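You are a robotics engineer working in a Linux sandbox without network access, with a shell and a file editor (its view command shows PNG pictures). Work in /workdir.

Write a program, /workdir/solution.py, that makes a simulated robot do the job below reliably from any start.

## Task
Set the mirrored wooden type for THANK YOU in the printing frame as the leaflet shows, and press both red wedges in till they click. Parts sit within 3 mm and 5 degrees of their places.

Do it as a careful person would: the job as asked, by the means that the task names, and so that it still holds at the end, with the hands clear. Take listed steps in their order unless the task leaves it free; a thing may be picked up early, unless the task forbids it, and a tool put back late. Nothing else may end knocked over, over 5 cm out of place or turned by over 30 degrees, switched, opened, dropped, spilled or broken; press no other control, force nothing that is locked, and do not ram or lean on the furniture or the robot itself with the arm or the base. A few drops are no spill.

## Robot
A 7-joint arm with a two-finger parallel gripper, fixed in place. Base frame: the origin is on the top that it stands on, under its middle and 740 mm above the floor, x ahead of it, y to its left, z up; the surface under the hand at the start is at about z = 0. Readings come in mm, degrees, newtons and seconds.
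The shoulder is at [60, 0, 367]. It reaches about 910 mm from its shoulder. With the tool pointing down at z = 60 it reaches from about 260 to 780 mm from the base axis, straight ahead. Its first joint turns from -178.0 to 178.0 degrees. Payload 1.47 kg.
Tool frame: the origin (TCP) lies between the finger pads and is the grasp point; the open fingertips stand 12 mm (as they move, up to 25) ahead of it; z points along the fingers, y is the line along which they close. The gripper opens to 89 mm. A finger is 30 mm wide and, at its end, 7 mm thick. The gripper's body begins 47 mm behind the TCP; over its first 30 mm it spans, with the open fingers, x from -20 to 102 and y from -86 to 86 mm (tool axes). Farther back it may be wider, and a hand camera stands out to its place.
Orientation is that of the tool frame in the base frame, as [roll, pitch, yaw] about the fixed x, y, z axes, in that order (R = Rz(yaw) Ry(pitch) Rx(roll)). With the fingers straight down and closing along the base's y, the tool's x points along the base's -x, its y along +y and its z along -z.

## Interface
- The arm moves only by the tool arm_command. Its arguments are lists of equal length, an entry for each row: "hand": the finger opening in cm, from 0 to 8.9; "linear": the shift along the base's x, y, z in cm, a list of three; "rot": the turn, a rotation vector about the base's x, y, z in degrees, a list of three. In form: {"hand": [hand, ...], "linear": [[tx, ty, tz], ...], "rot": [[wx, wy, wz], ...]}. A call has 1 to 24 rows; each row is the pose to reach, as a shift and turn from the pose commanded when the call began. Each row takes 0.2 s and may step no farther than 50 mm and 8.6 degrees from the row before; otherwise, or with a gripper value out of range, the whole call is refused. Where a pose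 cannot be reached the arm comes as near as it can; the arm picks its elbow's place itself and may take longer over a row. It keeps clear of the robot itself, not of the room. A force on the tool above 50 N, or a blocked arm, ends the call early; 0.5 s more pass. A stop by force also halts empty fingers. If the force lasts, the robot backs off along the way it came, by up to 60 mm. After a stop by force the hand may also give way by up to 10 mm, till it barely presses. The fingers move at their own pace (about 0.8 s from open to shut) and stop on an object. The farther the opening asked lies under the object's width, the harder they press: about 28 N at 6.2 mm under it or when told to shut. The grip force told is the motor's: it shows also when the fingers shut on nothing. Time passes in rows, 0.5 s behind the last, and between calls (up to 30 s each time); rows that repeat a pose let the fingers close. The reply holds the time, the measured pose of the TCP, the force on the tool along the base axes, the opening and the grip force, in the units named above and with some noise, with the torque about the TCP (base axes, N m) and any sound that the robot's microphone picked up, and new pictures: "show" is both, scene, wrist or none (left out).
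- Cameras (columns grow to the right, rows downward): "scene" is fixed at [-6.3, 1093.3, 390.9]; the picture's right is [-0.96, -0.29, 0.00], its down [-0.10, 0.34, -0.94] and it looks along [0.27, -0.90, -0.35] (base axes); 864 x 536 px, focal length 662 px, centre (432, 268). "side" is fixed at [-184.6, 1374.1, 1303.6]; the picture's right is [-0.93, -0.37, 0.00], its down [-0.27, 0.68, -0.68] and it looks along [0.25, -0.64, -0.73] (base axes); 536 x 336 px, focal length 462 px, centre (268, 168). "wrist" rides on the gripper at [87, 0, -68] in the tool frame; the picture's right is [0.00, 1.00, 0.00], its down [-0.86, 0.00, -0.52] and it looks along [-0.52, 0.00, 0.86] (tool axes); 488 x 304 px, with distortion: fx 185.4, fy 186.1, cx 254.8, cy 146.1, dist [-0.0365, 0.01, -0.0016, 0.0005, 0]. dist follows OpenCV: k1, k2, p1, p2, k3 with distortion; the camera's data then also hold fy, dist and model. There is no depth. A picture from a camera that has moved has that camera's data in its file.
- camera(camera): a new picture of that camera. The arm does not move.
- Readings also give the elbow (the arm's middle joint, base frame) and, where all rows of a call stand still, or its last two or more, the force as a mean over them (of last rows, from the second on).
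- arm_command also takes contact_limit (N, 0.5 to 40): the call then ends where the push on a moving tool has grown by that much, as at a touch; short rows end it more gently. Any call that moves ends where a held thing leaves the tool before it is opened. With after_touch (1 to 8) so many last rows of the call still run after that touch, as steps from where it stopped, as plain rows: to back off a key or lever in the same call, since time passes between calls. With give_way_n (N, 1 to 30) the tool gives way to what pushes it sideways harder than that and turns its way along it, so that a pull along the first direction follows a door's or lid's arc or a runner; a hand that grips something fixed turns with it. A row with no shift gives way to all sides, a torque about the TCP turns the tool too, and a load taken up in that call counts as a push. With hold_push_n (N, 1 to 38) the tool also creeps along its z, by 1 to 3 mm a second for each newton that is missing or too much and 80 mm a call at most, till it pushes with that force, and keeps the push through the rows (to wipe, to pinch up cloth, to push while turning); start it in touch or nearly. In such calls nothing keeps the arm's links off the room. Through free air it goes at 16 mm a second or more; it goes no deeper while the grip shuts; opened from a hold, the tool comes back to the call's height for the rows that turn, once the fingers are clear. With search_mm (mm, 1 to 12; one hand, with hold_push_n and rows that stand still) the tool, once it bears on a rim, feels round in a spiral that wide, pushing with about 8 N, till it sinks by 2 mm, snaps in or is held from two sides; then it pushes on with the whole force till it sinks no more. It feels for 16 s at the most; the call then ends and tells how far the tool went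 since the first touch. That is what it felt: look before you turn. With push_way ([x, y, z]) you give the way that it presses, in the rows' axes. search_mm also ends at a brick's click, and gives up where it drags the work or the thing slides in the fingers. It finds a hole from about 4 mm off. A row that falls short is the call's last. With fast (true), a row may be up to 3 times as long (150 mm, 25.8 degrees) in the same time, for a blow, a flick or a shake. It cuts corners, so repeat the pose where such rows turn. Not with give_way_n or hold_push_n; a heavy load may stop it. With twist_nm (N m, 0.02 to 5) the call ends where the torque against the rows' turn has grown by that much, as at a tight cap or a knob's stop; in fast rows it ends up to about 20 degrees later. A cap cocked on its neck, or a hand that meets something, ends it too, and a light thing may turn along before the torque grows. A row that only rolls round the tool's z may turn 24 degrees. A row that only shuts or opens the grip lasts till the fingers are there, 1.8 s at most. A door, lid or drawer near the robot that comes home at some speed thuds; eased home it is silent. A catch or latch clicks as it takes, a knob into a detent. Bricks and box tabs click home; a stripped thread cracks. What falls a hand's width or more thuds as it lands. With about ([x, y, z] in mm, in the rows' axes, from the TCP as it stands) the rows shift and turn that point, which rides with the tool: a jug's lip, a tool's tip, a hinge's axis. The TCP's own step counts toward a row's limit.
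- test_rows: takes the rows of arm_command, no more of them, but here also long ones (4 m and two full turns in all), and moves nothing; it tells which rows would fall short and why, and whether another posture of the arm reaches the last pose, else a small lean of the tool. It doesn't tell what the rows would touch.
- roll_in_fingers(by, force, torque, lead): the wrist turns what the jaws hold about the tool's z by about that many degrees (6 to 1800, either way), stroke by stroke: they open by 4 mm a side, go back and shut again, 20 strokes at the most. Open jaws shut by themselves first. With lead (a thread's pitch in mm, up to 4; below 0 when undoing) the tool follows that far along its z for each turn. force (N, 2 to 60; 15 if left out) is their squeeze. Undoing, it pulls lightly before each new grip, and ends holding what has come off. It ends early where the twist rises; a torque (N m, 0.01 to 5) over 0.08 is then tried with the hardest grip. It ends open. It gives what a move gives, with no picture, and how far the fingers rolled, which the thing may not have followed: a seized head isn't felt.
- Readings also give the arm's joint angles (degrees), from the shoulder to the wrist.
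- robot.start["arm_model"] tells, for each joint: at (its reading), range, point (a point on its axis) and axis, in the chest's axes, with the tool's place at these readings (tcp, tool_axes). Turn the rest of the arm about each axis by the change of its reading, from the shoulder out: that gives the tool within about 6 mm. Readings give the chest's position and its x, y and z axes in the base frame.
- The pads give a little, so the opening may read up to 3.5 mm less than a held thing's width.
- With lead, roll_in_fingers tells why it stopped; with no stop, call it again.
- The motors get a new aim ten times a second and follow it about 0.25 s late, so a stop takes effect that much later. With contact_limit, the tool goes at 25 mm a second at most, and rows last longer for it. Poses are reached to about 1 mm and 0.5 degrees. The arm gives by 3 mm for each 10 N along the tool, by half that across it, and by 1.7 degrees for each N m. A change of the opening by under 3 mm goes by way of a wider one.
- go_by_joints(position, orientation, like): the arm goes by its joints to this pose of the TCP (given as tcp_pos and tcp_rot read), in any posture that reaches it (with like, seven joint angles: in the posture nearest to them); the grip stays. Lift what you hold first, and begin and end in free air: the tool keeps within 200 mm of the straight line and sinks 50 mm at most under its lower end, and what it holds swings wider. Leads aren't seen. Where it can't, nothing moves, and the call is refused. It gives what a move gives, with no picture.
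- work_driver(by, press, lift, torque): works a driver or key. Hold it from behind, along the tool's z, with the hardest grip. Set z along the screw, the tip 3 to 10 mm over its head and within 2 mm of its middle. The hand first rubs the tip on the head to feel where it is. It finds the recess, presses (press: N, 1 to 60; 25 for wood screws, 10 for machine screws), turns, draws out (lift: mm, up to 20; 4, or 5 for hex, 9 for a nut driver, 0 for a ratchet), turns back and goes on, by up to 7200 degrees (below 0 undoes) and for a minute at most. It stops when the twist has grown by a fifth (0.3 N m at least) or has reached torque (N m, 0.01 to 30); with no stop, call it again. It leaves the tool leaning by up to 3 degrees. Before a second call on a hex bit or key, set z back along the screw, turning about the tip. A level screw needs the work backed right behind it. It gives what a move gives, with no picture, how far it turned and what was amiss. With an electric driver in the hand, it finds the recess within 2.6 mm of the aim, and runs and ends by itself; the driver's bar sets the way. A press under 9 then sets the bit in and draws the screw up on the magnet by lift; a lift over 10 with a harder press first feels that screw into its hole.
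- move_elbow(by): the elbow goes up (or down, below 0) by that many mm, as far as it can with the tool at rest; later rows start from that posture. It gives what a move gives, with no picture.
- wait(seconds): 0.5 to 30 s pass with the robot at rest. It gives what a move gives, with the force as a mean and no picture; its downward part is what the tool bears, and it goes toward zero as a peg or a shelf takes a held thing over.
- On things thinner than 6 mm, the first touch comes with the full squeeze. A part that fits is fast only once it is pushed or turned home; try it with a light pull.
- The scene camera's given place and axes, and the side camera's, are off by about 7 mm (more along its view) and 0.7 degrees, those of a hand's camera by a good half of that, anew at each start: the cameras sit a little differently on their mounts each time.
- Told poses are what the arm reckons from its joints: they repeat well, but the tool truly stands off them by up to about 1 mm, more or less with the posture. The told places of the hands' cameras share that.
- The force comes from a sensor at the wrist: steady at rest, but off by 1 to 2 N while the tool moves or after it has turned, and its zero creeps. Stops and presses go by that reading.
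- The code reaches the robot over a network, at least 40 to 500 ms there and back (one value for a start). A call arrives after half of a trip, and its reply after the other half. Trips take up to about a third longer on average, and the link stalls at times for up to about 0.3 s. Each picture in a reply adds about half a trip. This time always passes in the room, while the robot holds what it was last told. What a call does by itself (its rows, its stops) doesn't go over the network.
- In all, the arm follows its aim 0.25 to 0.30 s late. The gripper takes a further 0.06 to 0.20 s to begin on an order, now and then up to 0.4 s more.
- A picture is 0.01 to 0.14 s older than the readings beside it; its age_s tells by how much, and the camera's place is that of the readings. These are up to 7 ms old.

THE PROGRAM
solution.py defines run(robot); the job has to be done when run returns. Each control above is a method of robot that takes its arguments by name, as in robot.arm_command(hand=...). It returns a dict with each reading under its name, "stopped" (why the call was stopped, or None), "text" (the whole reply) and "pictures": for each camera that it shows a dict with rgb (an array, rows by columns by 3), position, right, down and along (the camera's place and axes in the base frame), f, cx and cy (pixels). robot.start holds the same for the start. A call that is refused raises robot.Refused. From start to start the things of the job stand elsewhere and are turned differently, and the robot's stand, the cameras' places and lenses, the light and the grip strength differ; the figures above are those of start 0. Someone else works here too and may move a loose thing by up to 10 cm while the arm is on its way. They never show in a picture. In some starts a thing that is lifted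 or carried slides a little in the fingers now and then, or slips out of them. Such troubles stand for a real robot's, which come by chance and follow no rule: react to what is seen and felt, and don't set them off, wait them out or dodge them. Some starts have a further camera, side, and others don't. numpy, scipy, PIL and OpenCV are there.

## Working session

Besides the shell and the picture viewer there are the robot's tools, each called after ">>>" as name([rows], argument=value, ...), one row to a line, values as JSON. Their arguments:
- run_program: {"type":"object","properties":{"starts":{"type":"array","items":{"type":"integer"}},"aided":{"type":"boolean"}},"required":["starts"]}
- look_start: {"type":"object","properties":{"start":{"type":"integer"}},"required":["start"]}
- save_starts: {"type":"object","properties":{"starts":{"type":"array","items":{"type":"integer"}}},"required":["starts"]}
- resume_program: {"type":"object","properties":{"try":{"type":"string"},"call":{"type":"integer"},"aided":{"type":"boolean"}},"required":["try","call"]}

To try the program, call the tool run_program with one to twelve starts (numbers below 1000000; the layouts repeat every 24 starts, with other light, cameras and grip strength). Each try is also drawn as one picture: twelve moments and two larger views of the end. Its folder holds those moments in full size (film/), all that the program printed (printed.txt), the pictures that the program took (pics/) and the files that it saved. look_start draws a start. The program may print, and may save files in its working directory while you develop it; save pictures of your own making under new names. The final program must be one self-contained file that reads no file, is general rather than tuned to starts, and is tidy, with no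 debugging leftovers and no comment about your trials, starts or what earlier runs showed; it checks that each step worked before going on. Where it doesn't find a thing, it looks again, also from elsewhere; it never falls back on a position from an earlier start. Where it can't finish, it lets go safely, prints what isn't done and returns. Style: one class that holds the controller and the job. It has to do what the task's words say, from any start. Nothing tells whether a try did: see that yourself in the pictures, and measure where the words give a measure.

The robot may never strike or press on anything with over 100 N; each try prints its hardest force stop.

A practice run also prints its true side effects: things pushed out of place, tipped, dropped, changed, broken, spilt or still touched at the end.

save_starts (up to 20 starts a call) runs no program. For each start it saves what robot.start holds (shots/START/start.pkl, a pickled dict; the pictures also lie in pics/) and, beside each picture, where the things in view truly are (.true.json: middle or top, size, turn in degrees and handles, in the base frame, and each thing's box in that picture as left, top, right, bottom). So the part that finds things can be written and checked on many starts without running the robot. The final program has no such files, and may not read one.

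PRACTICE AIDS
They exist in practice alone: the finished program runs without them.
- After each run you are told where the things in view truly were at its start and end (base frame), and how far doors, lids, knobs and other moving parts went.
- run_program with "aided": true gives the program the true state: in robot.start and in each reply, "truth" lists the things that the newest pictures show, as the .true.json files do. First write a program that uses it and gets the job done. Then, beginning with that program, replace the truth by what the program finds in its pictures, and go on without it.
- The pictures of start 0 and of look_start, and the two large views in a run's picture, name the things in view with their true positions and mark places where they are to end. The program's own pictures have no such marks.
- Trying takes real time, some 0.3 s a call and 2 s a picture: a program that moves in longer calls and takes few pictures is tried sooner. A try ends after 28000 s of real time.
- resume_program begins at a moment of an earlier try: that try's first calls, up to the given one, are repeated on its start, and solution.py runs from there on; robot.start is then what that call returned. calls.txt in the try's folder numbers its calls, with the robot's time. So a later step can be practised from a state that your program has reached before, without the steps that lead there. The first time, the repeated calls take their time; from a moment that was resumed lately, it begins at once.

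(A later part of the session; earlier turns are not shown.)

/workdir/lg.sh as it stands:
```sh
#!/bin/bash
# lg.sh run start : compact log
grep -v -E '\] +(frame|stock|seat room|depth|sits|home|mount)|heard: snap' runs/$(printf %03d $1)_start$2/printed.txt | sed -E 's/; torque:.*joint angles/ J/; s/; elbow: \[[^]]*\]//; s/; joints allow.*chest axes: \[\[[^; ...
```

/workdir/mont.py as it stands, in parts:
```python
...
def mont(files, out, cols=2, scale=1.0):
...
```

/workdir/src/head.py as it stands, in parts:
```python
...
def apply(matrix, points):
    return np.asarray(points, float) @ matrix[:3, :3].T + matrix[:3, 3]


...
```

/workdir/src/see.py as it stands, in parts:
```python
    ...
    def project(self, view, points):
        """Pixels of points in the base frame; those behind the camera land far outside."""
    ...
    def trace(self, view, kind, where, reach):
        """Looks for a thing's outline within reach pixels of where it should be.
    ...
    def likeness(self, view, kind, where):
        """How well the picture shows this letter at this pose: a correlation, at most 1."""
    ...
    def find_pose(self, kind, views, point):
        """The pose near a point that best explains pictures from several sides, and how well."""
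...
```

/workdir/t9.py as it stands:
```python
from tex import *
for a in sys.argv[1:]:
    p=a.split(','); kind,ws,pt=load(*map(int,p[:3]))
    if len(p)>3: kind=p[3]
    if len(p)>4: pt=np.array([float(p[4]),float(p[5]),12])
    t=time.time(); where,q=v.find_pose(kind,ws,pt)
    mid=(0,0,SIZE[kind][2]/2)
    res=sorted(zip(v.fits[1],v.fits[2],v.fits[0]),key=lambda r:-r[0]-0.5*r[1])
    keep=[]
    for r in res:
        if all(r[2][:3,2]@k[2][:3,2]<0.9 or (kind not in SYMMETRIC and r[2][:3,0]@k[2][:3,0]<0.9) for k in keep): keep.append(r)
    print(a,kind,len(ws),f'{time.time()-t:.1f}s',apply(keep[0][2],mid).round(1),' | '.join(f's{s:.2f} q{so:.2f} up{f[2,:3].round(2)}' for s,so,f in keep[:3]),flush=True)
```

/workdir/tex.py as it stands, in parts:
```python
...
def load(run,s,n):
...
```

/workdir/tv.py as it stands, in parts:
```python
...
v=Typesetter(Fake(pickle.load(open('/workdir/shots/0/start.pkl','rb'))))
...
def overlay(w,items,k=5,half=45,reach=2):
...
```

>>> run_program(starts=[1,14,20,4,15,16])

```text
start 1: the program ran to its end; ended at 443 s after 271 calls; force stops 0; side effects: none; picture: runs/014_start1/film.png
truly, at the start (base frame, mm): letter t block middle [610.0, 304.0, 12.0], turned -18.0 degrees; letter h block middle [597.0, 210.0, 12.0], turned 36.0 degrees; letter a block middle [147.0, 528.0, 12.0], turned -160.0 degrees; letter n block middle [449.0, 369.0, 12.0], turned 134.0 degrees; letter k block middle [273.0, 319.0, 12.0], turned 27.0 degrees; letter y block middle [719.0, 398.0, 12.0], turned -47.0 degrees; letter o block middle [141.0, 340.0, 12.0], turned 127.0 degrees; letter u block middle [316.0, 81.0, 12.0], turned 152.0 degrees; diamond block middle [703.0, 314.0, 12.0], turned -9.0 degrees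; locking wedge middle [555.0, 418.0, 11.0], turned -10.0 degrees; locking wedge middle [357.0, 361.0, 11.0], turned -18.0 degrees; printing frame middle [420.0, 245.0, 9.0], turned 0.0 degrees; letter l block middle [735.0, 250.0, 12.0], turned 6.0 degrees; printing leaflet middle [500.0, 580.0, 133.0], turned -1.0 degrees
truly, at the end (base frame, mm): letter t block middle [496.0, 279.0, 20.0], turned 0.0 degrees; letter h block middle [464.0, 278.0, 20.0], turned 0.0 degrees; letter a block middle [431.0, 278.0, 20.0], turned 0.0 degrees; letter n block middle [396.0, 278.0, 20.0], turned -180.0 degrees; letter k block middle [363.0, 278.0, 20.0], turned 0.0 degrees; letter y block middle [494.0, 211.0, 20.0], turned 0.0 degrees; letter o block middle [459.0, 212.0, 20.0], turned 0.0 degrees; letter u block middle [426.0, 212.0, 20.0], turned 0.0 degrees; diamond block middle [378.0, 212.0, 20.0], turned 0.0 degrees; locking wedge middle [338.0, 278.0, 19.0], turned 0.0 degrees; locking wedge middle [338.0, 211.0, 19.0], turned 0.0 degrees; printing frame middle [420.0, 245.0, 9.0], turned 0.0 degrees; letter l block middle [735.0, 250.0, 12.0], turned 6.0 degrees; printing leaflet middle [500.0, 580.0, 133.0], turned -1.0 degrees; letter e block middle [105.0, 248.0, 12.0], turned -4.0 degrees
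  -0.1] 0.08 1.00
[405]   seat room 2.58 aside 0
[410]   depth 6.13 [ 0.2 -0.2  0. ]
[412]   !! t: 412.0; tcp_pos: [328.0, 278.0, 45.0]; tcp_rot: [179.9, 1.2, 0.1]; force: [-3.3, -2.6, 11.2]; torque: [-0.09, -0.03, 0.02]; gripper_width: 38.9; finger_force: 19.0; joint angles: [37.2, 24.6, 6.7, 143.8, -9.1, 12.9, 52.2]; elbow: [191.0, 107.0, 612.0]; joints allow a turn about the tool's z of: [180.0, -270.0]; chest position: [-0.2, -0.0, 367.0]; chest axes: [[1.0, 0.0, 0.0001], [0.0, 1.0, 0.0001], [-0.0001, -0.0001, 1.0]]; heard: snap
[412]   home [-0.1 -0.2  0. ] [-3.3 -2.6 11.2] snap
[415]   frame [ 0.  -0.1 -0. ] -0.05 1.00
[415]   sits wedge 1.0
[418]   stock w(356,361,1.00) 3 leads [(85, 269), (119, 364), (123, 561), (794, -117), (212, 333), (247, 331)]
[418] pick wedge [356.  361.2  10.5] 161.86 tilt 0.00 1.00 open 55.00 twist 69.96 z [   0.    0. -100.] stage False
[428]   grip [ 0.6 -0.   0.1] [ 0.  -1.7 -0.1] 1.00 (0, 0, 0)
[428]   frame [-0.  -0.1 -0.1] -0.06 1.00
[428]   seat room 2.48 aside 0
[433]   depth 6.27 [-0.1 -0.5  0. ]
[435]   !! t: 435.0; tcp_pos: [328.4, 211.4, 45.2]; tcp_rot: [180.0, 1.6, 0.2]; force: [-3.4, -1.9, 11.7]; torque: [-0.14, -0.07, -0.03]; gripper_width: 38.9; finger_force: 19.2; joint angles: [29.9, 20.5, 5.9, 152.3, -7.9, 8.6, 43.0]; elbow: [188.9, 80.0, 623.0]; joints allow a turn about the tool's z of: [190.0, -260.0]; chest position: [-0.2, -0.0, 367.0]; chest axes: [[1.0, 0.0, 0.0001], [0.0, 1.0, 0.0001], [-0.0001, -0.0001, 1.0]]; heard: snap
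[435]   home [ 0.3 -0.   0.2] [-3.4 -1.9 11.7] snap
[438]   frame [-0.3  0.3 -0.1] -0.01 1.00
[438]   sits wedge 1.0
[441]   frame [ 0.4 -0.2 -0. ] 0.04 1.00
[441]   sits T [0.  0.4] 0.50 0.96
[441]   frame [-0. -0. -0.] 0.00 1.00
[441]   sits H [-0.2  0. ] 0.14 0.97
[441]   frame [ 0.  0. -0.] -0.00 1.00
[441]   sits A [-0.3  0.7] 0.40 0.95
[441]   frame [-0. -0. -0.] 0.00 1.00
[441]   sits N [-0.3  0.6] 0.15 0.92
[441]   frame [-0.  0. -0.] -0.00 1.00
[441]   sits K [-0.9  0.5] 0.84 0.90
[441]   frame [ 0. -0. -0.] 0.00 1.00
[441]   sits Y [ 0.3 -0.5] 0.06 0.97
[441]   frame [-0.  0. -0.] 0.00 1.00
[441]   sits O [0.4 0.1] 1.18 0.97
[441]   frame [-0.  0. -0.] -0.00 1.00
[441]   sits U [0.1 0.3] 0.77 0.96
[441]   frame [ 0.  0. -0.] 0.00 1.00
[441]   sits D [-0.4  0.2] 0.74 0.95
[441]   frame [-0. -0. -0.] 0.00 1.00
[441]   sits wedge 1.0
[441]   frame [ 0.  0. -0.] -0.00 1.00
[441]   sits wedge 0.9751134
THANK YOU is set and both wedges have clicked.
[443] cpu 27.25 views 50

start 14: the program ran to its end; ended at 566 s after 302 calls; force stops 0; side effects: none; picture: runs/014_start14/film.png
truly, at the start (base frame, mm): letter t block middle [140.0, 565.0, 12.0], turned -14.0 degrees; letter h block middle [70.0, 500.0, 12.0], turned 172.0 degrees; letter a block middle [541.0, 480.0, 12.0], turned 136.0 degrees; letter n block middle [169.0, 126.0, 12.0], turned 134.0 degrees; letter k block middle [631.0, 459.0, 12.0], turned 129.0 degrees; letter y block middle [257.0, 210.0, 12.0], turned 87.0 degrees; letter o block middle [372.0, 505.0, 12.0], turned 172.0 degrees; letter u block middle [406.0, 640.0, 12.0], turned -32.0 degrees; diamond block middle [337.0, 238.0, 12.0], turned 100.0 degrees; locking wedge middle [332.0, 619.0, 11.0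], turned 10.0 degrees; locking wedge middle [406.0, 363.0, 11.0], turned -163.0 degrees; printing frame middle [230.0, 378.0, 9.0], turned -135.0 degrees; printing leaflet middle [524.0, 192.0, 133.0], turned -136.0 degrees; letter e block middle [455.0, 599.0, 12.0], turned -139.0 degrees
truly, at the end (base frame, mm): letter t block middle [200.0, 301.0, 20.0], turned -135.0 degrees; letter h block middle [222.0, 323.0, 20.0], turned 45.0 degrees; letter a block middle [246.0, 347.0, 20.0], turned -135.0 degrees; letter n block middle [270.0, 372.0, 20.0], turned 45.0 degrees; letter k block middle [294.0, 395.0, 20.0], turned -135.0 degrees; letter y block middle [154.0, 349.0, 20.0], turned -135.0 degrees; letter o block middle [178.0, 374.0, 20.0], turned -135.0 degrees; letter u block middle [202.0, 398.0, 20.0], turned -135.0 degrees; diamond block middle [236.0, 431.0, 20.0], turned 45.0 degrees; locking wedge middle [264.0, 460.0, 19.0], turned 45.0 degrees; locking wedge middle [312.0, 413.0, 19.0], turned -135.0 degrees; printing frame middle [230.0, 378.0, 9.0], turned -135.0 degrees; letter e block middle [455.0, 599.0, 12.0], turned -139.0 degrees; printing leaflet middle [524.0, 192.0, 133.0], turned -136.0 degrees; letter l block middle [11.0, 152.0, 12.0], turned -129.0 degrees
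85 (0, 0, 0)
[522]   frame [ 0.2 -0.  -1.9] 0.01 0.99
[522]   seat room 2.12 aside 0
[527]   depth 5.46 [1.3 1.8 1.2]
[530]   !! t: 529.5; tcp_pos: [319.7, 420.8, 44.5]; tcp_rot: [-180.0, 0.5, 44.9]; force: [1.8, 1.9, 6.8]; torque: [0.06, 0.09, 0.0]; gripper_width: 38.6; finger_force: 25.3; joint angles: [42.5, 36.8, 14.5, 120.3, -20.1, 25.6, 27.6]; elbow: [211.0, 155.9, 571.1]; joints allow a turn about the tool's z of: [200.0, -230.0]; chest position: [-0.1, -0.0, 367.3]; chest axes: [[1.0, 0.0, 0.0001], [0.0, 1.0, 0.0001], [-0.0001, -0.0001, 1.0]]; heard: snap
[530]   home [-2.7 -0.2  0.1] [1.8 1.9 6.8] snap
[534]   frame [ 0.2  0.1 -1.9] -0.03 1.00
[534]   sits wedge 1.0
[537]   stock w(332,619,1.00) 2 leads [(605, 448), (110, 534)]
[537] pick wedge [332.1 619.   10.5] 10.10 tilt 0.00 1.00 open 55.00 twist 55.47 z [   0.    0. -100.] stage False
[549]   grip [-0.7  0.1 -0.5] [ 0.   0.6 -0.1] 0.84 (0, 0, 0)
[549]   frame [ 0.2  0.1 -2.2] 0.03 0.97
[549]   seat room 2.80 aside 0
[554]   depth 5.89 [ 1.2  1.4 -0.6]
[557]   !! t: 556.9; tcp_pos: [272.2, 468.0, 44.5]; tcp_rot: [-179.8, 0.4, 45.0]; force: [1.4, 0.2, 7.9]; torque: [0.08, 0.06, 0.0]; gripper_width: 38.6; finger_force: 24.6; joint angles: [50.1, 39.1, 14.7, 116.0, -19.4, 27.5, 34.0]; elbow: [193.9, 179.9, 562.0]; joints allow a turn about the tool's z of: [190.0, -240.0]; chest position: [-0.1, -0.0, 367.3]; chest axes: [[1.0, 0.0, 0.0001], [0.0, 1.0, 0.0001], [-0.0001, -0.0001, 1.0]]; heard: snap
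[557]   home [-1.9 -0.4 -0.5] [1.4 0.2 7.9] snap
[561]   frame [-0.  0. -2.] 0.03 1.00
[561]   sits wedge 1.0
[563]   frame [-0.3 -0.2 -1.8] -0.13 0.89
[563]   sits T [-1.4 -0.1] 0.50 0.89
[563]   frame [ 0.  -0.  -1.8] 0.00 0.92
[563]   sits H [-1.1  0. ] 0.22 0.95
[563]   frame [-0.   0.  -1.8] 0.00 0.92
[563]   sits A [-0.8  0.1] 0.50 0.95
[563]   frame [ 0.  -0.  -1.8] 0.00 0.92
[563]   sits N [-0.5 -0.1] 0.99 0.93
[563]   frame [-0.   0.  -1.8] -0.00 0.92
[563]   sits K [-0.6 -0.2] 0.32 0.93
[563]   frame [-0.  -0.  -1.8] 0.00 0.92
[563]   sits Y [-0.9  0.3] 0.77 0.87
[563]   frame [ 0.   0.  -1.8] -0.00 0.92
[563]   sits O [-0.3  0.1] 0.73 0.95
[563]   frame [-0.  -0.  -1.8] -0.00 0.92
[563]   sits U [-0.2  0.3] 0.17 0.95
[563]   frame [ 0.   0.  -1.8] -0.00 0.92
[563]   sits D [0.4 0.3] 0.20 0.94
[563]   frame [ 0.  -0.  -1.8] 0.00 0.92
[563]   sits wedge 1.0
[563]   frame [ 0.   0.  -1.8] -0.00 0.92
[563]   sits wedge 1.0
THANK YOU is set and both wedges have clicked.
[566] cpu 41.12 views 56

start 20: the program ran to its end; ended at 830 s after 437 calls; force stops 0; side effects: none; picture: runs/014_start20/film.png
truly, at the start (base frame, mm): letter t block middle [280.0, 326.0, 12.0], turned -157.0 degrees; letter h block middle [807.0, 361.0, 12.0], turned 176.0 degrees; letter a block middle [168.0, 476.0, 12.0], turned 14.0 degrees; letter n block middle [461.0, 379.0, 12.0], turned -164.0 degrees; letter k block middle [340.0, 210.0, 12.0], turned 91.0 degrees; letter y block middle [656.0, 392.0, 12.0], turned 45.0 degrees; letter o block middle [366.0, 306.0, 12.0], turned -1.0 degrees; letter u block middle [123.0, 277.0, 12.0], turned 100.0 degrees; diamond block middle [754.0, 242.0, 12.0], turned -28.0 degrees; locking wedge middle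 [703.0, 338.0, 11.0], turned 79.0 degrees; locking wedge middle [540.0, 363.0, 11.0], turned -156.0 degrees; printing frame middle [520.0, 245.0, 9.0], turned 0.0 degrees; letter e block middle [205.0, 248.0, 12.0], turned -4.0 degrees; printing leaflet middle [512.0, 580.0, 133.0], turned -7.0 degrees
truly, at the end (base frame, mm): letter t block middle [596.0, 278.0, 20.0], turned 0.0 degrees; letter h block middle [564.0, 279.0, 20.0], turned 180.0 degrees; letter a block middle [531.0, 279.0, 20.0], turned 0.0 degrees; letter n block middle [496.0, 279.0, 20.0], turned -180.0 degrees; letter k block middle [461.0, 279.0, 20.0], turned 0.0 degrees; letter y block middle [594.0, 212.0, 20.0], turned 0.0 degrees; letter o block middle [559.0, 212.0, 20.0], turned 0.0 degrees; letter u block middle [526.0, 212.0, 20.0], turned 0.0 degrees; diamond block middle [555.0, 201.0, 43.0], turned -10.0 degrees; locking wedge middle [703.0, 338.0, 11.0], turned 79.0 degrees; locking wedge middle [540.0, 363.0, 11.0], turned -156.0 degrees; letter e block middle [205.0, 248.0, 12.0], turned -4.0 degrees; printing frame middle [520.0, 245.0, 9.0], turned 0.0 degrees
 5
[692] straighten [36.3, -40.7, -40.3, 166.6, -33.0, 51.5, 69.2]
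[699]    -> [30.1, 8.3, -2.3, 99.7, 0.5, 72.0, 44.2]
[702]   stock  4 leads []
[702] search D [616.9 -60.2   0. ] 0 0 4
[706]   stock  4 leads []
[706] search D [839.8 242.8   0. ] 0 0 3
[711]   stock  4 leads []
[711] search D [779.8 431.3   0. ] 0 0 2
[716]   stock  4 leads []
[716] search D [262.  434.2   0. ] 0 0 1
[720]   stock  4 leads []
[720] search D [199.8 246.5   0. ] 0 0 0
[723]   stock  4 leads []
D: the piece was not found.
[726]   stock  4 leads [(263, 295)]
[726] search D [263.2 295.  186.9] 0 0 9
[729]   stock E(205,248,0.77) 4 leads []
[729]   stock  4 leads []
[729] search D [519.8 244.7   0. ] 0 0 8
[733]   stock  4 leads [(534, 171), (563, 171)]
[733] search D [563.5 171.6  12. ] 1 0 8
[736]   stock  4 leads [(534, 171)]
[741]   stock  4 leads [(534, 171)]
[745]   stock  4 leads [(217, -95), (465, 221), (534, 171)]
[749]   stock  4 leads [(534, 171), (465, 221), (217, -95)]
[754]   stock w(540,363,0.88) 4 leads [(217, -95), (465, 221), (534, 171)]
[754] examined D [536.2 184.9  12. ] views 118 4 -> [554.8 201.   42.6] up [  0.2   1.4 100. ] yaw 169.52 q 0.44 5
[754] search D [465.3 221.7  12. ] 2 0 8
[762]   stock w(539,363,0.88) 4 leads [(534, 171), (217, -95)]
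[762] search D [534.6 171.2  12. ] 1 0 8
[764]   stock w(540,363,0.73) 4 leads [(217, -95)]
[766]   stock w(540,363,0.87) 4 leads [(217, -95)]
[770]   stock w(541,363,0.71) 4 leads [(217, -95)]
[775]   stock  4 leads [(217, -95)]
[779]   stock  4 leads [(217, -95)]
[779] examined D [590.1 174.1  12. ] views 124 4 -> [554.8 201.3  42.6] up [ -0.1  -0.6 100. ] yaw -10.67 q 0.50 6
[779] search D [217.8 -95.1  12. ] 0 0 8
[789]   stock  4 leads []
[789] search D [419.2 -59.1   0. ] 0 0 7
[789] straighten [0.6, -43.5, -47.6, 168.9, -40.5, 51.4, 51.3]
[799]    -> [29.5, 8.5, -1.6, 99.4, 0.2, 72.3, 21.7]
[802]   stock  4 leads []
[802] search D [616.9 -60.2   0. ] 0 0 6
[805]   stock  4 leads []
[805] search D [777.6  55.1   0. ] 0 0 5
[810]   stock  4 leads []
[810] search D [839.8 242.8   0. ] 0 0 4
[813]   stock  4 leads []
[813] search D [779.8 431.3   0. ] 0 0 3
[817]   stock w(702,338,0.98) 4 leads []
[817] search D [262.  434.2   0. ] 0 0 2
[821]   stock  4 leads []
[821] search D [199.8 246.5   0. ] 0 0 1
[824]   stock  4 leads []
[824] search D [259.9  58.1   0. ] 0 0 0
[828]   stock  4 leads []
D: the piece was not found.
Not done: D could not be set. Still to set: D, wedge, wedge.
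[830] cpu 115.57 views 133

start 4: the program ran to its end; ended at 532 s after 292 calls; force stops 0; side effects: none; picture: runs/014_start4/film.png
truly, at the start (base frame, mm): letter t block middle [411.0, 384.0, 12.0], turned 160.0 degrees; letter h block middle [515.0, 109.0, 12.0], turned -52.0 degrees; letter a block middle [441.0, 540.0, 12.0], turned 101.0 degrees; letter n block middle [451.0, 73.0, 12.0], turned 148.0 degrees; letter k block middle [624.0, 369.0, 12.0], turned 174.0 degrees; letter y block middle [413.0, 18.0, 12.0], turned 9.0 degrees; letter o block middle [795.0, 290.0, 12.0], turned 89.0 degrees; letter u block middle [556.0, 151.0, 12.0], turned -128.0 degrees; diamond block middle [334.0, -98.0, 12.0], turned -76.0 degrees; locking wedge middle [583.0, 314.0, 11.0], turned 64.0 degrees; locking wedge middle [312.0, 140.0, 11.0], turned -123.0 degrees; printing frame middle [442.0, 237.0, 9.0], turned -135.0 degrees; letter e block middle [667.0, 457.0, 12.0], turned -139.0 degrees
truly, at the end (base frame, mm): letter t block middle [412.0, 159.0, 20.0], turned -135.0 degrees; letter h block middle [434.0, 182.0, 20.0], turned 45.0 degrees; letter a block middle [458.0, 205.0, 20.0], turned -135.0 degrees; letter n block middle [482.0, 230.0, 20.0], turned -135.0 degrees; letter k block middle [506.0, 254.0, 20.0], turned -135.0 degrees; letter y block middle [366.0, 208.0, 20.0], turned -135.0 degrees; letter o block middle [390.0, 233.0, 20.0], turned 45.0 degrees; letter u block middle [414.0, 257.0, 20.0], turned -135.0 degrees; diamond block middle [448.0, 290.0, 20.0], turned 45.0 degrees; locking wedge middle [524.0, 271.0, 19.0], turned 45.0 degrees; locking wedge middle [477.0, 319.0, 19.0], turned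 -135.0 degrees; printing frame middle [442.0, 237.0, 9.0], turned -135.0 degrees; printing leaflet middle [682.0, 13.0, 133.0], turned -138.0 degrees; letter e block middle [667.0, 457.0, 12.0], turned -139.0 degrees; letter l block middle [223.0, 11.0, 12.0], turned -129.0 degrees
4; tcp_pos: [531.8, 279.6, 44.3]; tcp_rot: [-179.9, 1.0, 44.7]; force: [-2.7, -0.8, 8.0]; torque: [-0.02, -0.03, -0.01]; gripper_width: 38.8; finger_force: 24.4; joint angles: [5.0, 47.1, 27.1, 105.4, -34.2, 36.9, 8.3]; elbow: [303.1, 45.1, 532.3]; joints allow a turn about the tool's z of: [220.0, -200.0]; chest position: [0.0, -0.1, 367.0]; chest axes: [[1.0, 0.0, 0.0001], [0.0, 1.0, 0.0001], [-0.0001, -0.0001, 1.0]]; heard: snap
[484]   home [-1.2  0.1  0.4] [-2.7 -0.8  8. ] snap
[488]   frame [ 0.1  0.2 -0.1] 0.02 0.99
[488]   sits wedge 1.0
[492]   stock w(312,140,1.00) 3 leads []
[492] straighten [-20.9, 5.9, 46.2, 163.5, -19.5, 12.9, -12.6]
[499]    -> [30.7, -5.4, 1.1, 115.9, 0.1, 69.4, -26.9]
[503]   stock w(312,141,1.00) 3 leads []
[503] pick wedge [311.8 140.5  10.5] 57.50 tilt 0.00 1.00 open 55.00 twist -27.42 z [   0.    0. -100.] stage False
[514]   grip [ 0.2 -0.1  0.1] [-0.   0.2 -0.4] 0.97 (0, 0, 0)
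[514]   frame [ 0.4  0.1 -0.5] 0.04 0.99
[514]   seat room 2.43 aside 0
[520]   depth 6.10 [0.  0.  0.4]
[522]   !! t: 522.4; tcp_pos: [484.0, 327.0, 44.8]; tcp_rot: [-180.0, 0.0, 45.5]; force: [-2.1, -1.0, 8.1]; torque: [-0.1, 0.13, 0.0]; gripper_width: 38.8; finger_force: 25.1; joint angles: [38.6, 40.2, -0.9, 111.6, 1.4, 28.3, -8.8]; elbow: [239.9, 142.0, 557.0]; joints allow a turn about the tool's z of: [220.0, -200.0]; chest position: [0.0, -0.1, 367.0]; chest axes: [[1.0, 0.0, 0.0001], [0.0, 1.0, 0.0001], [-0.0001, -0.0001, 1.0]]; heard: snap
[522]   home [-0.8 -0.1  0.2] [-2.1 -1.   8.1] snap
[526]   frame [ 0.1 -0.1 -0.5] 0.02 1.00
[526]   sits wedge 1.0
[528]   frame [-1.  -0.  -0.4] -0.05 0.89
[528]   sits T [0.6 0. ] 1.12 0.90
[528]   frame [ 0.   0.  -0.4] 0.00 0.94
[528]   sits H [0.4 0.4] 0.24 0.96
[528]   frame [-0.  -0.  -0.4] 0.00 0.94
[528]   sits A [0.4 0.2] 0.81 0.96
[528]   frame [ 0.  -0.  -0.4] -0.00 0.94
[528]   sits N [0.2 0.1] 0.83 0.95
[528]   frame [ 0.   0.  -0.4] 0.00 0.94
[528]   sits K [-0.1  0.2] 0.41 0.95
[528]   frame [-0.  -0.  -0.4] -0.00 0.94
[528]   sits Y [ 0.9 -1.1] 0.38 0.87
[528]   frame [ 0.   0.  -0.4] 0.00 0.94
[528]   sits O [ 1.  -0.5] 0.69 0.95
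[528]   frame [-0.   0.  -0.4] -0.00 0.94
[528]   sits U [ 0.8 -0.8] 0.08 0.94
[528]   frame [ 0.   0.  -0.4] 0.00 0.94
[528]   sits D [ 1. -0.] 0.21 0.94
[528]   frame [-0.  -0.  -0.4] -0.00 0.94
[528]   sits wedge 1.0
[528]   frame [-0.  -0.  -0.4] -0.00 0.94
[528]   sits wedge 1.0
THANK YOU is set and both wedges have clicked.
[531] cpu 27.08 views 50

start 15: the program ran to its end; ended at 473 s after 296 calls; force stops 0; side effects: none; picture: runs/014_start15/film.png
truly, at the start (base frame, mm): letter t block middle [472.0, 454.0, 12.0], turned -121.0 degrees; letter h block middle [530.0, 196.0, 12.0], turned -169.0 degrees; letter a block middle [601.0, 261.0, 12.0], turned -81.0 degrees; letter n block middle [394.0, 399.0, 12.0], turned 134.0 degrees; letter k block middle [642.0, 384.0, 12.0], turned 45.0 degrees; letter y block middle [317.0, 47.0, 12.0], turned -78.0 degrees; letter o block middle [568.0, 325.0, 12.0], turned 94.0 degrees; letter u block middle [687.0, 242.0, 12.0], turned 57.0 degrees; diamond block middle [243.0, 87.0, 12.0], turned -77.0 degrees; locking wedge middle [169.0, 58.0, 11.0], turned -155.0 degrees; locking wedge middle [415.0, 110.0, 11.0], turned -68.0 degrees; printing frame middle [371.0, 237.0, 9.0], turned -135.0 degrees; letter l block middle [152.0, 11.0, 12.0], turned -129.0 degrees
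truly, at the end (base frame, mm): letter t block middle [342.0, 160.0, 20.0], turned -135.0 degrees; letter h block middle [364.0, 182.0, 20.0], turned -135.0 degrees; letter a block middle [387.0, 206.0, 20.0], turned -134.0 degrees; letter n block middle [412.0, 230.0, 20.0], turned 46.0 degrees; letter k block middle [588.0, 243.0, 12.0], turned 39.0 degrees; letter y block middle [317.0, 47.0, 12.0], turned -78.0 degrees; letter o block middle [568.0, 325.0, 12.0], turned 94.0 degrees; letter u block middle [687.0, 242.0, 12.0], turned 57.0 degrees; diamond block middle [243.0, 87.0, 12.0], turned -77.0 degrees; locking wedge middle [169.0, 58.0, 11.0], turned -155.0 degrees; locking wedge middle [415.0, 110.0, 11.0], turned -68.0 degrees; letter e block middle [596.0, 457.0, 12.0], turned -139.0 degrees; printing frame middle [371.0, 237.0, 9.0], turned -135.0 degrees; printing leaflet middle [526.0, -52.0, 133.0], turned -136.0 degrees
.00 z [   0.    0. -100.] tilt 0.00
[350]   down 0.01 [0.3 0.2 0.5]
[354]   stock O(569,326,0.95) K(590,244,0.92) 9 leads [(221, 582), (144, 502), (684, 274), (598, 314), (566, 354), (640, 411), (475, 456)]
[354] pick K [590.  243.5  11.5] 39.14 tilt 0.00 0.92 open 48.00 twist -104.46 z [   0.    0. -100.] stage [0. 0. 1.]
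[362] put down [519.5 191.9  -0.2] twist -105.00 z [   0.    0. -100.] tilt 0.00
[369]   down 0.01 [-0.1  0.1  0.1]
[374]   stock K(520,192,0.93) O(569,325,0.82) U(689,242,0.82) w(415,112,0.96) 9 leads [(475, 456), (640, 411), (566, 354), (598, 314), (684, 274), (144, 502), (221, 582)]
[374] pick K [520.5 192.3  11.5] 37.28 tilt 0.00 0.93 open 48.00 twist -104.61 z [   0.    0. -100.] stage [0. 0. 1.]
[382] put down [588.2 244.1  -0.1] twist -105.00 z [   0.    0. -100.] tilt 0.00
[389]   down 0.21 [ 0.  -0.2  0.6]
[393]   stock K(589,244,0.95) O(569,325,0.95) 9 leads [(221, 582), (144, 502), (684, 274), (598, 314), (566, 354), (640, 411), (475, 456)]
[393] pick K [589.  244.3  11.5] 39.30 tilt 0.00 0.95 open 48.00 twist -104.51 z [   0.    0. -100.] stage [0. 0. 1.]
[402] put down [519.6 191.8  -0.3] twist -105.00 z [   0.    0. -100.] tilt 0.00
[408]   down 0.31 [-0.3  0.1  0.5]
[413]   stock K(521,191,0.93) U(689,242,0.82) O(569,325,0.82) w(415,112,0.97) 9 leads [(475, 456), (640, 411), (566, 354), (598, 314), (684, 274), (144, 502), (221, 582)]
[413] pick K [520.8 191.5  11.5] 36.70 tilt 0.00 0.93 open 48.00 twist -104.14 z [   0.    0. -100.] stage [0. 0. 1.]
[422] put down [588.4 243.8  -0.2] twist -105.00 z [   0.    0. -100.] tilt 0.00
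[428]   down 0.11 [ 0.1 -0.1  0.1]
[433]   stock O(569,326,0.95) K(589,245,0.94) 9 leads [(221, 582), (144, 502), (684, 274), (598, 314), (566, 354), (640, 411), (475, 456)]
[433] pick K [589.  244.5  11.5] 39.18 tilt 0.00 0.94 open 48.00 twist -104.37 z [   0.    0. -100.] stage [0. 0. 1.]
[441] put down [519.4 192.1  -0.2] twist -105.00 z [   0.    0. -100.] tilt 0.00
[448]   down 0.21 [-0.2  0.   0.8]
[453]   stock K(520,192,0.92) U(689,242,0.84) O(569,325,0.82) w(415,112,0.96) 9 leads [(475, 456), (640, 411), (566, 354), (598, 314), (684, 274), (144, 502), (221, 582)]
[453] pick K [520.4 191.9  11.5] 37.27 tilt 0.00 0.92 open 48.00 twist -104.64 z [   0.    0. -100.] stage [0. 0. 1.]
[462] put down [588.5 243.7   0.1] twist -105.00 z [   0.    0. -100.] tilt 0.00
[468]   down 0.21 [-0.1  0.1  0.6]
Not done: K could not be set. Still to set: K, Y, O, U, D, wedge, wedge.
[473] cpu 25.19 views 34

start 16: the program ran to its end; ended at 586 s after 388 calls; force stops 0; side effects: none; picture: runs/014_start16/film.png
truly, at the start (base frame, mm): letter t block middle [296.0, 586.0, 12.0], turned 8.0 degrees; letter h block middle [189.0, 238.0, 12.0], turned 94.0 degrees; letter a block middle [261.0, 523.0, 12.0], turned -65.0 degrees; letter n block middle [28.0, 438.0, 12.0], turned -82.0 degrees; letter k block middle [137.0, 665.0, 12.0], turned 12.0 degrees; letter y block middle [66.0, 318.0, 12.0], turned -55.0 degrees; letter o block middle [238.0, 777.0, 12.0], turned -51.0 degrees; letter u block middle [303.0, 678.0, 12.0], turned 79.0 degrees; diamond block middle [349.0, 265.0, 12.0], turned 43.0 degrees; locking wedge middle [312.0, 373.0, 11.0], turned 80.0 degrees; locking wedge middle [208.0, 344.0, 11.0], turned -112.0 degrees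; printing frame middle [145.0, 480.0, 9.0], turned -90.0 degrees; letter l block middle [150.0, 165.0, 12.0], turned -84.0 degrees; letter e block middle [148.0, 795.0, 12.0], turned -94.0 degrees
truly, at the end (base frame, mm): letter t block middle [179.0, 404.0, 20.0], turned -90.0 degrees; letter h block middle [178.0, 436.0, 20.0], turned 90.0 degrees; letter a block middle [179.0, 469.0, 20.0], turned -90.0 degrees; letter n block middle [178.0, 504.0, 20.0], turned -90.0 degrees; letter k block middle [179.0, 537.0, 20.0], turned -90.0 degrees; letter y block middle [112.0, 406.0, 20.0], turned -90.0 degrees; letter o block middle [112.0, 441.0, 20.0], turned -90.0 degrees; letter u block middle [276.0, 495.0, 12.0], turned 81.0 degrees; diamond block middle [349.0, 265.0, 12.0], turned 43.0 degrees; locking wedge middle [312.0, 373.0, 11.0], turned 80.0 degrees; locking wedge middle [208.0, 344.0, 11.0], turned -112.0 degrees; printing frame middle [145.0, 480.0, 9.0], turned -90.0 degrees; printing leaflet middle [494.0, 539.0, 133.0], turned -90.0 degrees; letter e block middle [148.0, 795.0, 12.0], turned -94.0 degrees; letter l block middle [150.0, 165.0, 12.0], turned -84.0 degrees
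-0.23 [0.  0.4 0.5]
[453]   stock U(291,580,0.94) 6 leads [(129, 818), (215, 802), (284, 700), (277, 609), (172, 259)]
[453] pick U [290.7 580.2  11.5] 82.25 tilt 0.00 0.94 open 47.00 twist -103.93 z [   0.    0. -100.] stage [0. 0. 1.]
[461] put down [275.  495.3   0. ] twist -105.00 z [   0.    0. -100.] tilt 0.00
[467]   down 0.27 [-0.2  0.3  0.6]
[472]   stock U(275,496,0.95) w(208,345,0.79) w(312,373,0.86) 6 leads [(172, 259), (277, 609), (284, 700), (215, 802), (129, 818)]
[472] pick U [275.4 495.6  11.5] 80.42 tilt 0.00 0.95 open 47.00 twist -103.92 z [   0.    0. -100.] stage [0. 0. 1.]
[480] put down [290.4 579.9  -0.2] twist -105.00 z [   0.    0. -100.] tilt 0.00
[486]   down 0.17 [0.3 0.  0.3]
[491]   stock U(291,580,0.94) 6 leads [(129, 818), (215, 802), (284, 700), (277, 609), (172, 259)]
[491] pick U [291.3 580.3  11.5] 82.82 tilt 0.00 0.94 open 47.00 twist -104.56 z [   0.    0. -100.] stage [0. 0. 1.]
[499] put down [275.1 495.3  -0.1] twist -105.00 z [   0.    0. -100.] tilt 0.00
[505]   down -0.13 [ 0.1 -0.2  0.4]
[509]   stock U(275,496,0.94) w(311,374,0.85) 6 leads [(172, 259), (277, 609), (284, 700), (215, 802), (129, 818)]
[509] pick U [275.3 495.8  11.5] 80.57 tilt 0.00 0.94 open 47.00 twist -104.05 z [   0.    0. -100.] stage [0. 0. 1.]
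[518] put down [290.2 579.9  -0.4] twist -105.00 z [   0.    0. -100.] tilt 0.00
[524]   down 0.67 [-0.2  0.2  0.8]
[528]   stock U(291,580,0.94) 6 leads [(129, 818), (215, 802), (284, 700), (277, 609), (172, 259)]
[528] pick U [290.8 580.5  11.5] 82.70 tilt 0.00 0.94 open 47.00 twist -104.39 z [   0.    0. -100.] stage [0. 0. 1.]
[537] put down [275.5 495.3   0.6] twist -105.00 z [   0.    0. -100.] tilt 0.00
[544]   down -0.33 [ 0.2 -0.1  0.3]
[548]   stock U(276,496,0.95) w(311,373,0.86) 6 leads [(172, 259), (277, 609), (284, 700), (215, 802), (129, 818)]
[548] pick U [275.7 495.6  11.5] 80.61 tilt 0.00 0.95 open 47.00 twist -104.13 z [   0.    0. -100.] stage [0. 0. 1.]
[556] put down [290.6 579.9  -0.2] twist -105.00 z [   0.    0. -100.] tilt 0.00
[562]   down 0.27 [-0.2  0.2  0.8]
[567]   stock U(291,579,0.95) 6 leads [(129, 818), (215, 802), (284, 700), (277, 609), (172, 259)]
[567] pick U [290.7 579.5  11.5] 82.62 tilt 0.00 0.95 open 47.00 twist -104.32 z [   0.    0. -100.] stage [0. 0. 1.]
[575] put down [275.  495.3  -0.4] twist -105.00 z [   0.    0. -100.] tilt 0.00
[581]   down 0.47 [0.  0.2 0.3]
Not done: U could not be set. Still to set: U, D, wedge, wedge.
[586] cpu 33.06 views 50
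```

```bash
cd /workdir && ./lg.sh 14 15 330 | sed -n 12,36p; echo; ./lg.sh 14 16 330 | sed -n 22,44p; echo;  ./lg.sh 14 20 230 | grep -v search | tail -42
```

```text
[126] pick N [394.6 399.2 11.5] 133.12 tilt 0.00 0.94 open 56.00 twist -83.02 z [ 0. 0. -100.] stage False
[138] grip [-0.6 0.7 0.7] [-0.2 -0.8 -1.9] 0.68 (4, -8, 20)
[157] pick K [642.8 384.1 11.5] 44.07 tilt 0.00 0.94 open 48.00 twist -100.68 z [ 0. 0. -100.] stage [0. 0. 1.]
[166] put down [657. 295.2 0.2] twist -105.00 z [ 0. 0. -100.] tilt 0.00
[173] down -0.39 [-0.2 -0.1 0.5]
[177] pick K [657.8 295.3 11.5] 41.00 tilt 0.00 0.94 open 48.00 twist -104.72 z [ 0. 0. -100.] stage [0. 0. 1.]
[185] put down [588.6 243.5 -0.1] twist -105.00 z [ 0. 0. -100.] tilt 0.00
[192] down 0.41 [0. 0.2 0.6]
[197] pick K [588.7 243.7 11.5] 39.62 tilt 0.00 0.93 open 48.00 twist -104.88 z [ 0. 0. -100.] stage [0. 0. 1.]
[205] put down [519.9 191.5 -0.2] twist -105.00 z [ 0. 0. -100.] tilt 0.00
[212] down 0.41 [-0.2 0. 0.3]
[216] pick K [520.3 191.5 11.5] 37.21 tilt 0.00 0.93 open 48.00 twist -104.62 z [ 0. 0. -100.] stage [0. 0. 1.]
[225] put down [588.4 243.8 -0.2] twist -105.00 z [ 0. 0. -100.] tilt 0.00
[231] down 0.31 [-0.1 0. 0.4]
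[236] pick K [588.3 244.2 11.5] 38.93 tilt 0.00 0.94 open 48.00 twist -104.12 z [ 0. 0. -100.] stage [0. 0. 1.]
[244] put down [519.4 192. -0.3] twist -105.00 z [ 0. 0. -100.] tilt 0.00
[252] down 0.41 [-0.4 -0.2 0.3]
[256] pick K [519.9 192.2 11.5] 37.27 tilt 0.00 0.93 open 48.00 twist -104.59 z [ 0. 0. -100.] stage [0. 0. 1.]
[264] put down [588.3 244. 0.3] twist -105.00 z [ 0. 0. -100.] tilt 0.00
[271] down -0.29 [-0.2 0.1 0.5]
[275] pick K [588.5 244.1 11.5] 39.08 tilt 0.00 0.93 open 48.00 twist -104.30 z [ 0. 0. -100.] stage [0. 0. 1.]
[284] put down [519.3 192.1 0.6] twist -105.00 z [ 0. 0. -100.] tilt 0.00
[291] down -0.39 [0. 0. 0.4]
[295] pick K [520.4 192.2 11.5] 36.69 tilt 0.00 0.93 open 48.00 twist -104.04 z [ 0. 0. -100.] stage [0. 0. 1.]
[303] put down [588.4 243.9 -0.2] twist -105.00 z [ 0. 0. -100.] tilt 0.00

[214] search O [ 49. 339.8 12. ] 8 1 9
[216] search O [ 9.2 464.5 12. ] 7 1 9
[218] search O [117.6 690. 12. ] 6 1 9
[227] pick O [237.3 778.5 11.5] 129.56 tilt 0.00 0.88 open 62.00 twist -141.85 z [ 38.5 31.8 -86.6] stage [0. 0. 1.]
[235] put down [216.4 646. 3.7] twist -134.48 z [ 29.2 17.8 -94. ] tilt 10.00
[243] down -0.71 [ 0.2 -0.1 0.7]
[252] pick O [216.4 646.2 11.5] 120.56 tilt 0.00 0.96 open 56.00 twist -44.16 z [ 0. 0. -100.] stage False
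[262] grip [-0.8 0.5 0.2] [ 0. 0.1 -0.5] 0.86 (0, 0, 0)
[277] pick U [302.6 678.5 11.5] 79.01 tilt 0.00 0.95 open 56.00 twist -8.71 z [ 1.7 8.6 -99.6] stage [0. 0. 1.]
[285] put down [290.4 580. -0.1] twist -15.05 z [ 1. 8.7 -99.6] tilt 0.00
[292] down -0.21 [ 0. -0.2 0.5]
[301] pick U [289.5 580.2 11.5] 82.44 tilt 0.00 0.95 open 47.00 twist -104.02 z [ 0. 0. -100.] stage [0. 0. 1.]
[309] put down [274.5 495.4 0.2] twist -105.00 z [ 0. 0. -100.] tilt 0.00
[315] down -0.33 [0.1 0.4 0.5]
[319] pick U [275. 495.9 11.5] 80.76 tilt 0.00 0.95 open 47.00 twist -104.20 z [ 0. 0. -100.] stage [0. 0. 1.]
[328] put down [290.3 579.9 0.1] twist -105.00 z [ 0. 0. -100.] tilt 0.00
[335] down 0.17 [-0.2 0.2 0.6]
[339] pick U [290.3 580.8 11.5] 82.86 tilt 0.00 0.96 open 47.00 twist -104.50 z [ 0. 0. -100.] stage [0. 0. 1.]
[347] put down [275.2 495.3 0.4] twist -105.00 z [ 0. 0. -100.] tilt 0.00
[354] down -0.33 [0.2 0.2 0.6]
[358] pick U [275.6 496.2 11.5] 80.59 tilt 0.00 0.94 open 47.00 twist -104.07 z [ 0. 0. -100.] stage [0. 0. 1.]
[366] put down [290.8 579.9 0. ] twist -105.00 z [ 0. 0. -100.] tilt 0.00
[372] down 0.17 [0.1 0.3 0.5]

[226] pick Y [656.7 392.3 11.5] 44.75 tilt 0.00 0.93 open 50.00 twist -101.26 z [ 6.1 -6.2 -99.6] stage [0. 0. 1.]
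[235] put down [475. 408.2 -0.8] twist -104.79 z [ 7.5 -4.4 -99.6] tilt 0.00
[243] down 0.59 [0.4 0.2 0.7]
[252] pick Y [476.3 407.6 11.5] 59.49 tilt 0.00 0.95 open 56.00 twist -15.12 z [ 0. 0. -100.] stage False
[264] grip [ 0. -0.5 -1.4] [ 0. -0.2 -0.1] 0.92 (0, 0, 0)
[279] pick O [365.8 305.2 11.5] -0.54 tilt 0.00 0.94 open 56.00 twist 45.49 z [ 0. 0. -100.] stage False
[290] grip [ 0.7 -0.5 0.7] [-0. -0.4 -0.2] 0.77 (0, 0, 0)
[307] pick U [123.2 277. 11.5] 99.92 tilt 0.00 0.94 open 56.00 twist -22.98 z [ 0. 0. -100.] stage False
[320] grip [-1. -0.6 0.7] [ 0. -0.4 -0. ] 0.70 (4, -8, 20)
[339] pick D [753. 242.8 11.5] 151.38 tilt 0.00 0.92 open 80.00 twist 137.75 z [ 8.3 15.2 -98.5] stage [0. 0. 1.]
[348] put down [707.4 156.2 0.2] twist 134.78 z [ 9.1 14.8 -98.5] tilt 0.00
[356] down -0.27 [ 0.1 -0.3 0.7]
[360] straighten [31.3, 55.8, -27.0, 81.2, 42.1, 46.2, 108.2]
[367] -> [28.2, 8.4, -0.1, 99.6, -0.2, 72.1, 135.0]
[371] pick D [707.4 156.1 11.5] 148.39 tilt 0.00 0.83 open 56.00 twist 45.16 z [ 0. 0. -100.] stage False
[382] !! t: 382.5; tcp_pos: [473.3, 211.3, 80.4]; tcp_rot: [-179.9, -0.1, -0.4]; force: [-0.1, -0.2, 0.2] J: [11.4, 27.0, 14.3, 129.2, -15.2, 25.2, 38.5]; stopped in row 11: the held thing left the tool; the commanded pose is now 
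D: the piece slipped out of the fingers.
[406] examined D [553.6 183.5 12. ] views 43 4 -> [554.9 201.2 42.6] up [ -0.3 -0.6 100. ] yaw -10.41 q 0.52 1
[406] straighten [-20.3, 35.4, 46.6, 125.3, -44.2, 37.0, -97.5]
[419] -> [26.4, 8.5, 1.8, 99.5, -0.3, 72.2, -128.1]
[473] straighten [18.0, -19.9, 53.1, 151.1, 23.2, 43.8, -53.1]
[482] -> [25.9, 8.3, 2.3, 99.7, -0.6, 72.0, -34.8]
D: the piece was not found.
[519] examined D [558. 164.3 12. ] views 65 4 -> [555.1 201.3 42.6] up [ -0.2 -0.3 100. ] yaw -10.48 q 0.49 2
[528] straighten [58.8, 24.0, -40.9, 131.9, 29.2, 33.0, 104.2]
[534] -> [27.7, 8.4, 0.3, 99.7, -0.1, 72.0, 125.3]
D: the piece was not found.
[579] straighten [61.1, 17.2, -42.9, 121.9, 16.2, 46.5, 98.1]
[584] -> [30.9, 8.4, -3.1, 99.7, 0.3, 72.0, 109.6]
D: the piece was not found.
[654] examined D [414.4 232.7 12. ] views 96 4 -> [443.4 278.8 39.1] up [-15.4 -23.1 -96.1] yaw -60.91 q -0.21 3
[678] examined D [549.6 172.3 12. ] views 101 4 -> [554.9 201.2 42.6] up [ 0.3 0.2 100. ] yaw 169.42 q 0.54 4
[692] straighten [36.3, -40.7, -40.3, 166.6, -33.0, 51.5, 69.2]
[699] -> [30.1, 8.3, -2.3, 99.7, 0.5, 72.0, 44.2]
D: the piece was not found.
[754] examined D [536.2 184.9 12. ] views 118 4 -> [554.8 201. 42.6] up [ 0.2 1.4 100. ] yaw 169.52 q 0.44 5
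[779] examined D [590.1 174.1 12. ] views 124 4 -> [554.8 201.3 42.6] up [ -0.1 -0.6 100. ] yaw -10.67 q 0.50 6
[789] straighten [0.6, -43.5, -47.6, 168.9, -40.5, 51.4, 51.3]
[799] -> [29.5, 8.5, -1.6, 99.4, 0.2, 72.3, 21.7]
D: the piece was not found.
Not done: D could not be set. Still to set: D, wedge, wedge.
[830] cpu 115.57 views 133
```

```bash
cd /workdir && python3 t9.py 14,20,1 14,20,2 14,20,3 14,20,5 && cat > t10.py <<'E'
from tex import *
kind,ws,pt=load(*map(int,sys.argv[1].split(',')))
where,q=v.find_pose(kind,ws,pt); print(q)
mont([overlay(w,[(kind,where)],5,45,1.5) for w in ws],'v/a.png',2,1)
for w in ws:
    hit,n=v.trace(w,kind,where,1.5)
    r=((v.project(w,apply(where,hit[:,:3]))-hit[:,3:5])*hit[:,5:]).sum(1)
    print(n,len(hit),(abs(r)<.55).sum(),(abs(r)<.8).sum(), v.likeness(w,kind,where))
E
python3 t10.py 14,20,1
```

```text
14,20,1 D 4 6.4s [554.9 201.2  42.6] s0.50 q0.05 up[-0.   -0.01  1.  ] | s0.26 q-0.25 up[ 0.04 -0.01 -1.  ]
14,20,2 D 4 6.7s [555.1 201.3  42.6] s0.50 q-0.03 up[0. 0. 1.] | s0.28 q-0.37 up[-0.01  0.01 -1.  ]
14,20,3 D 4 6.1s [443.4 278.8  39.1] s0.10 q-0.63 up[-0.15 -0.23 -0.96] | s0.06 q-0.58 up[ 0.25 -0.29  0.92]
14,20,5 D 4 6.7s [554.8 201.   42.6] s0.49 q-0.08 up[-0.   -0.01  1.  ] | s0.26 q-0.28 up[ 0.06  0.08 -0.99]
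0.5241415080192336
170 107 80 94 0.9405882909168336
170 126 66 78 0.8723704947470755
170 153 98 130 0.8739395920954969
170 122 97 102 0.9041588989617668
```

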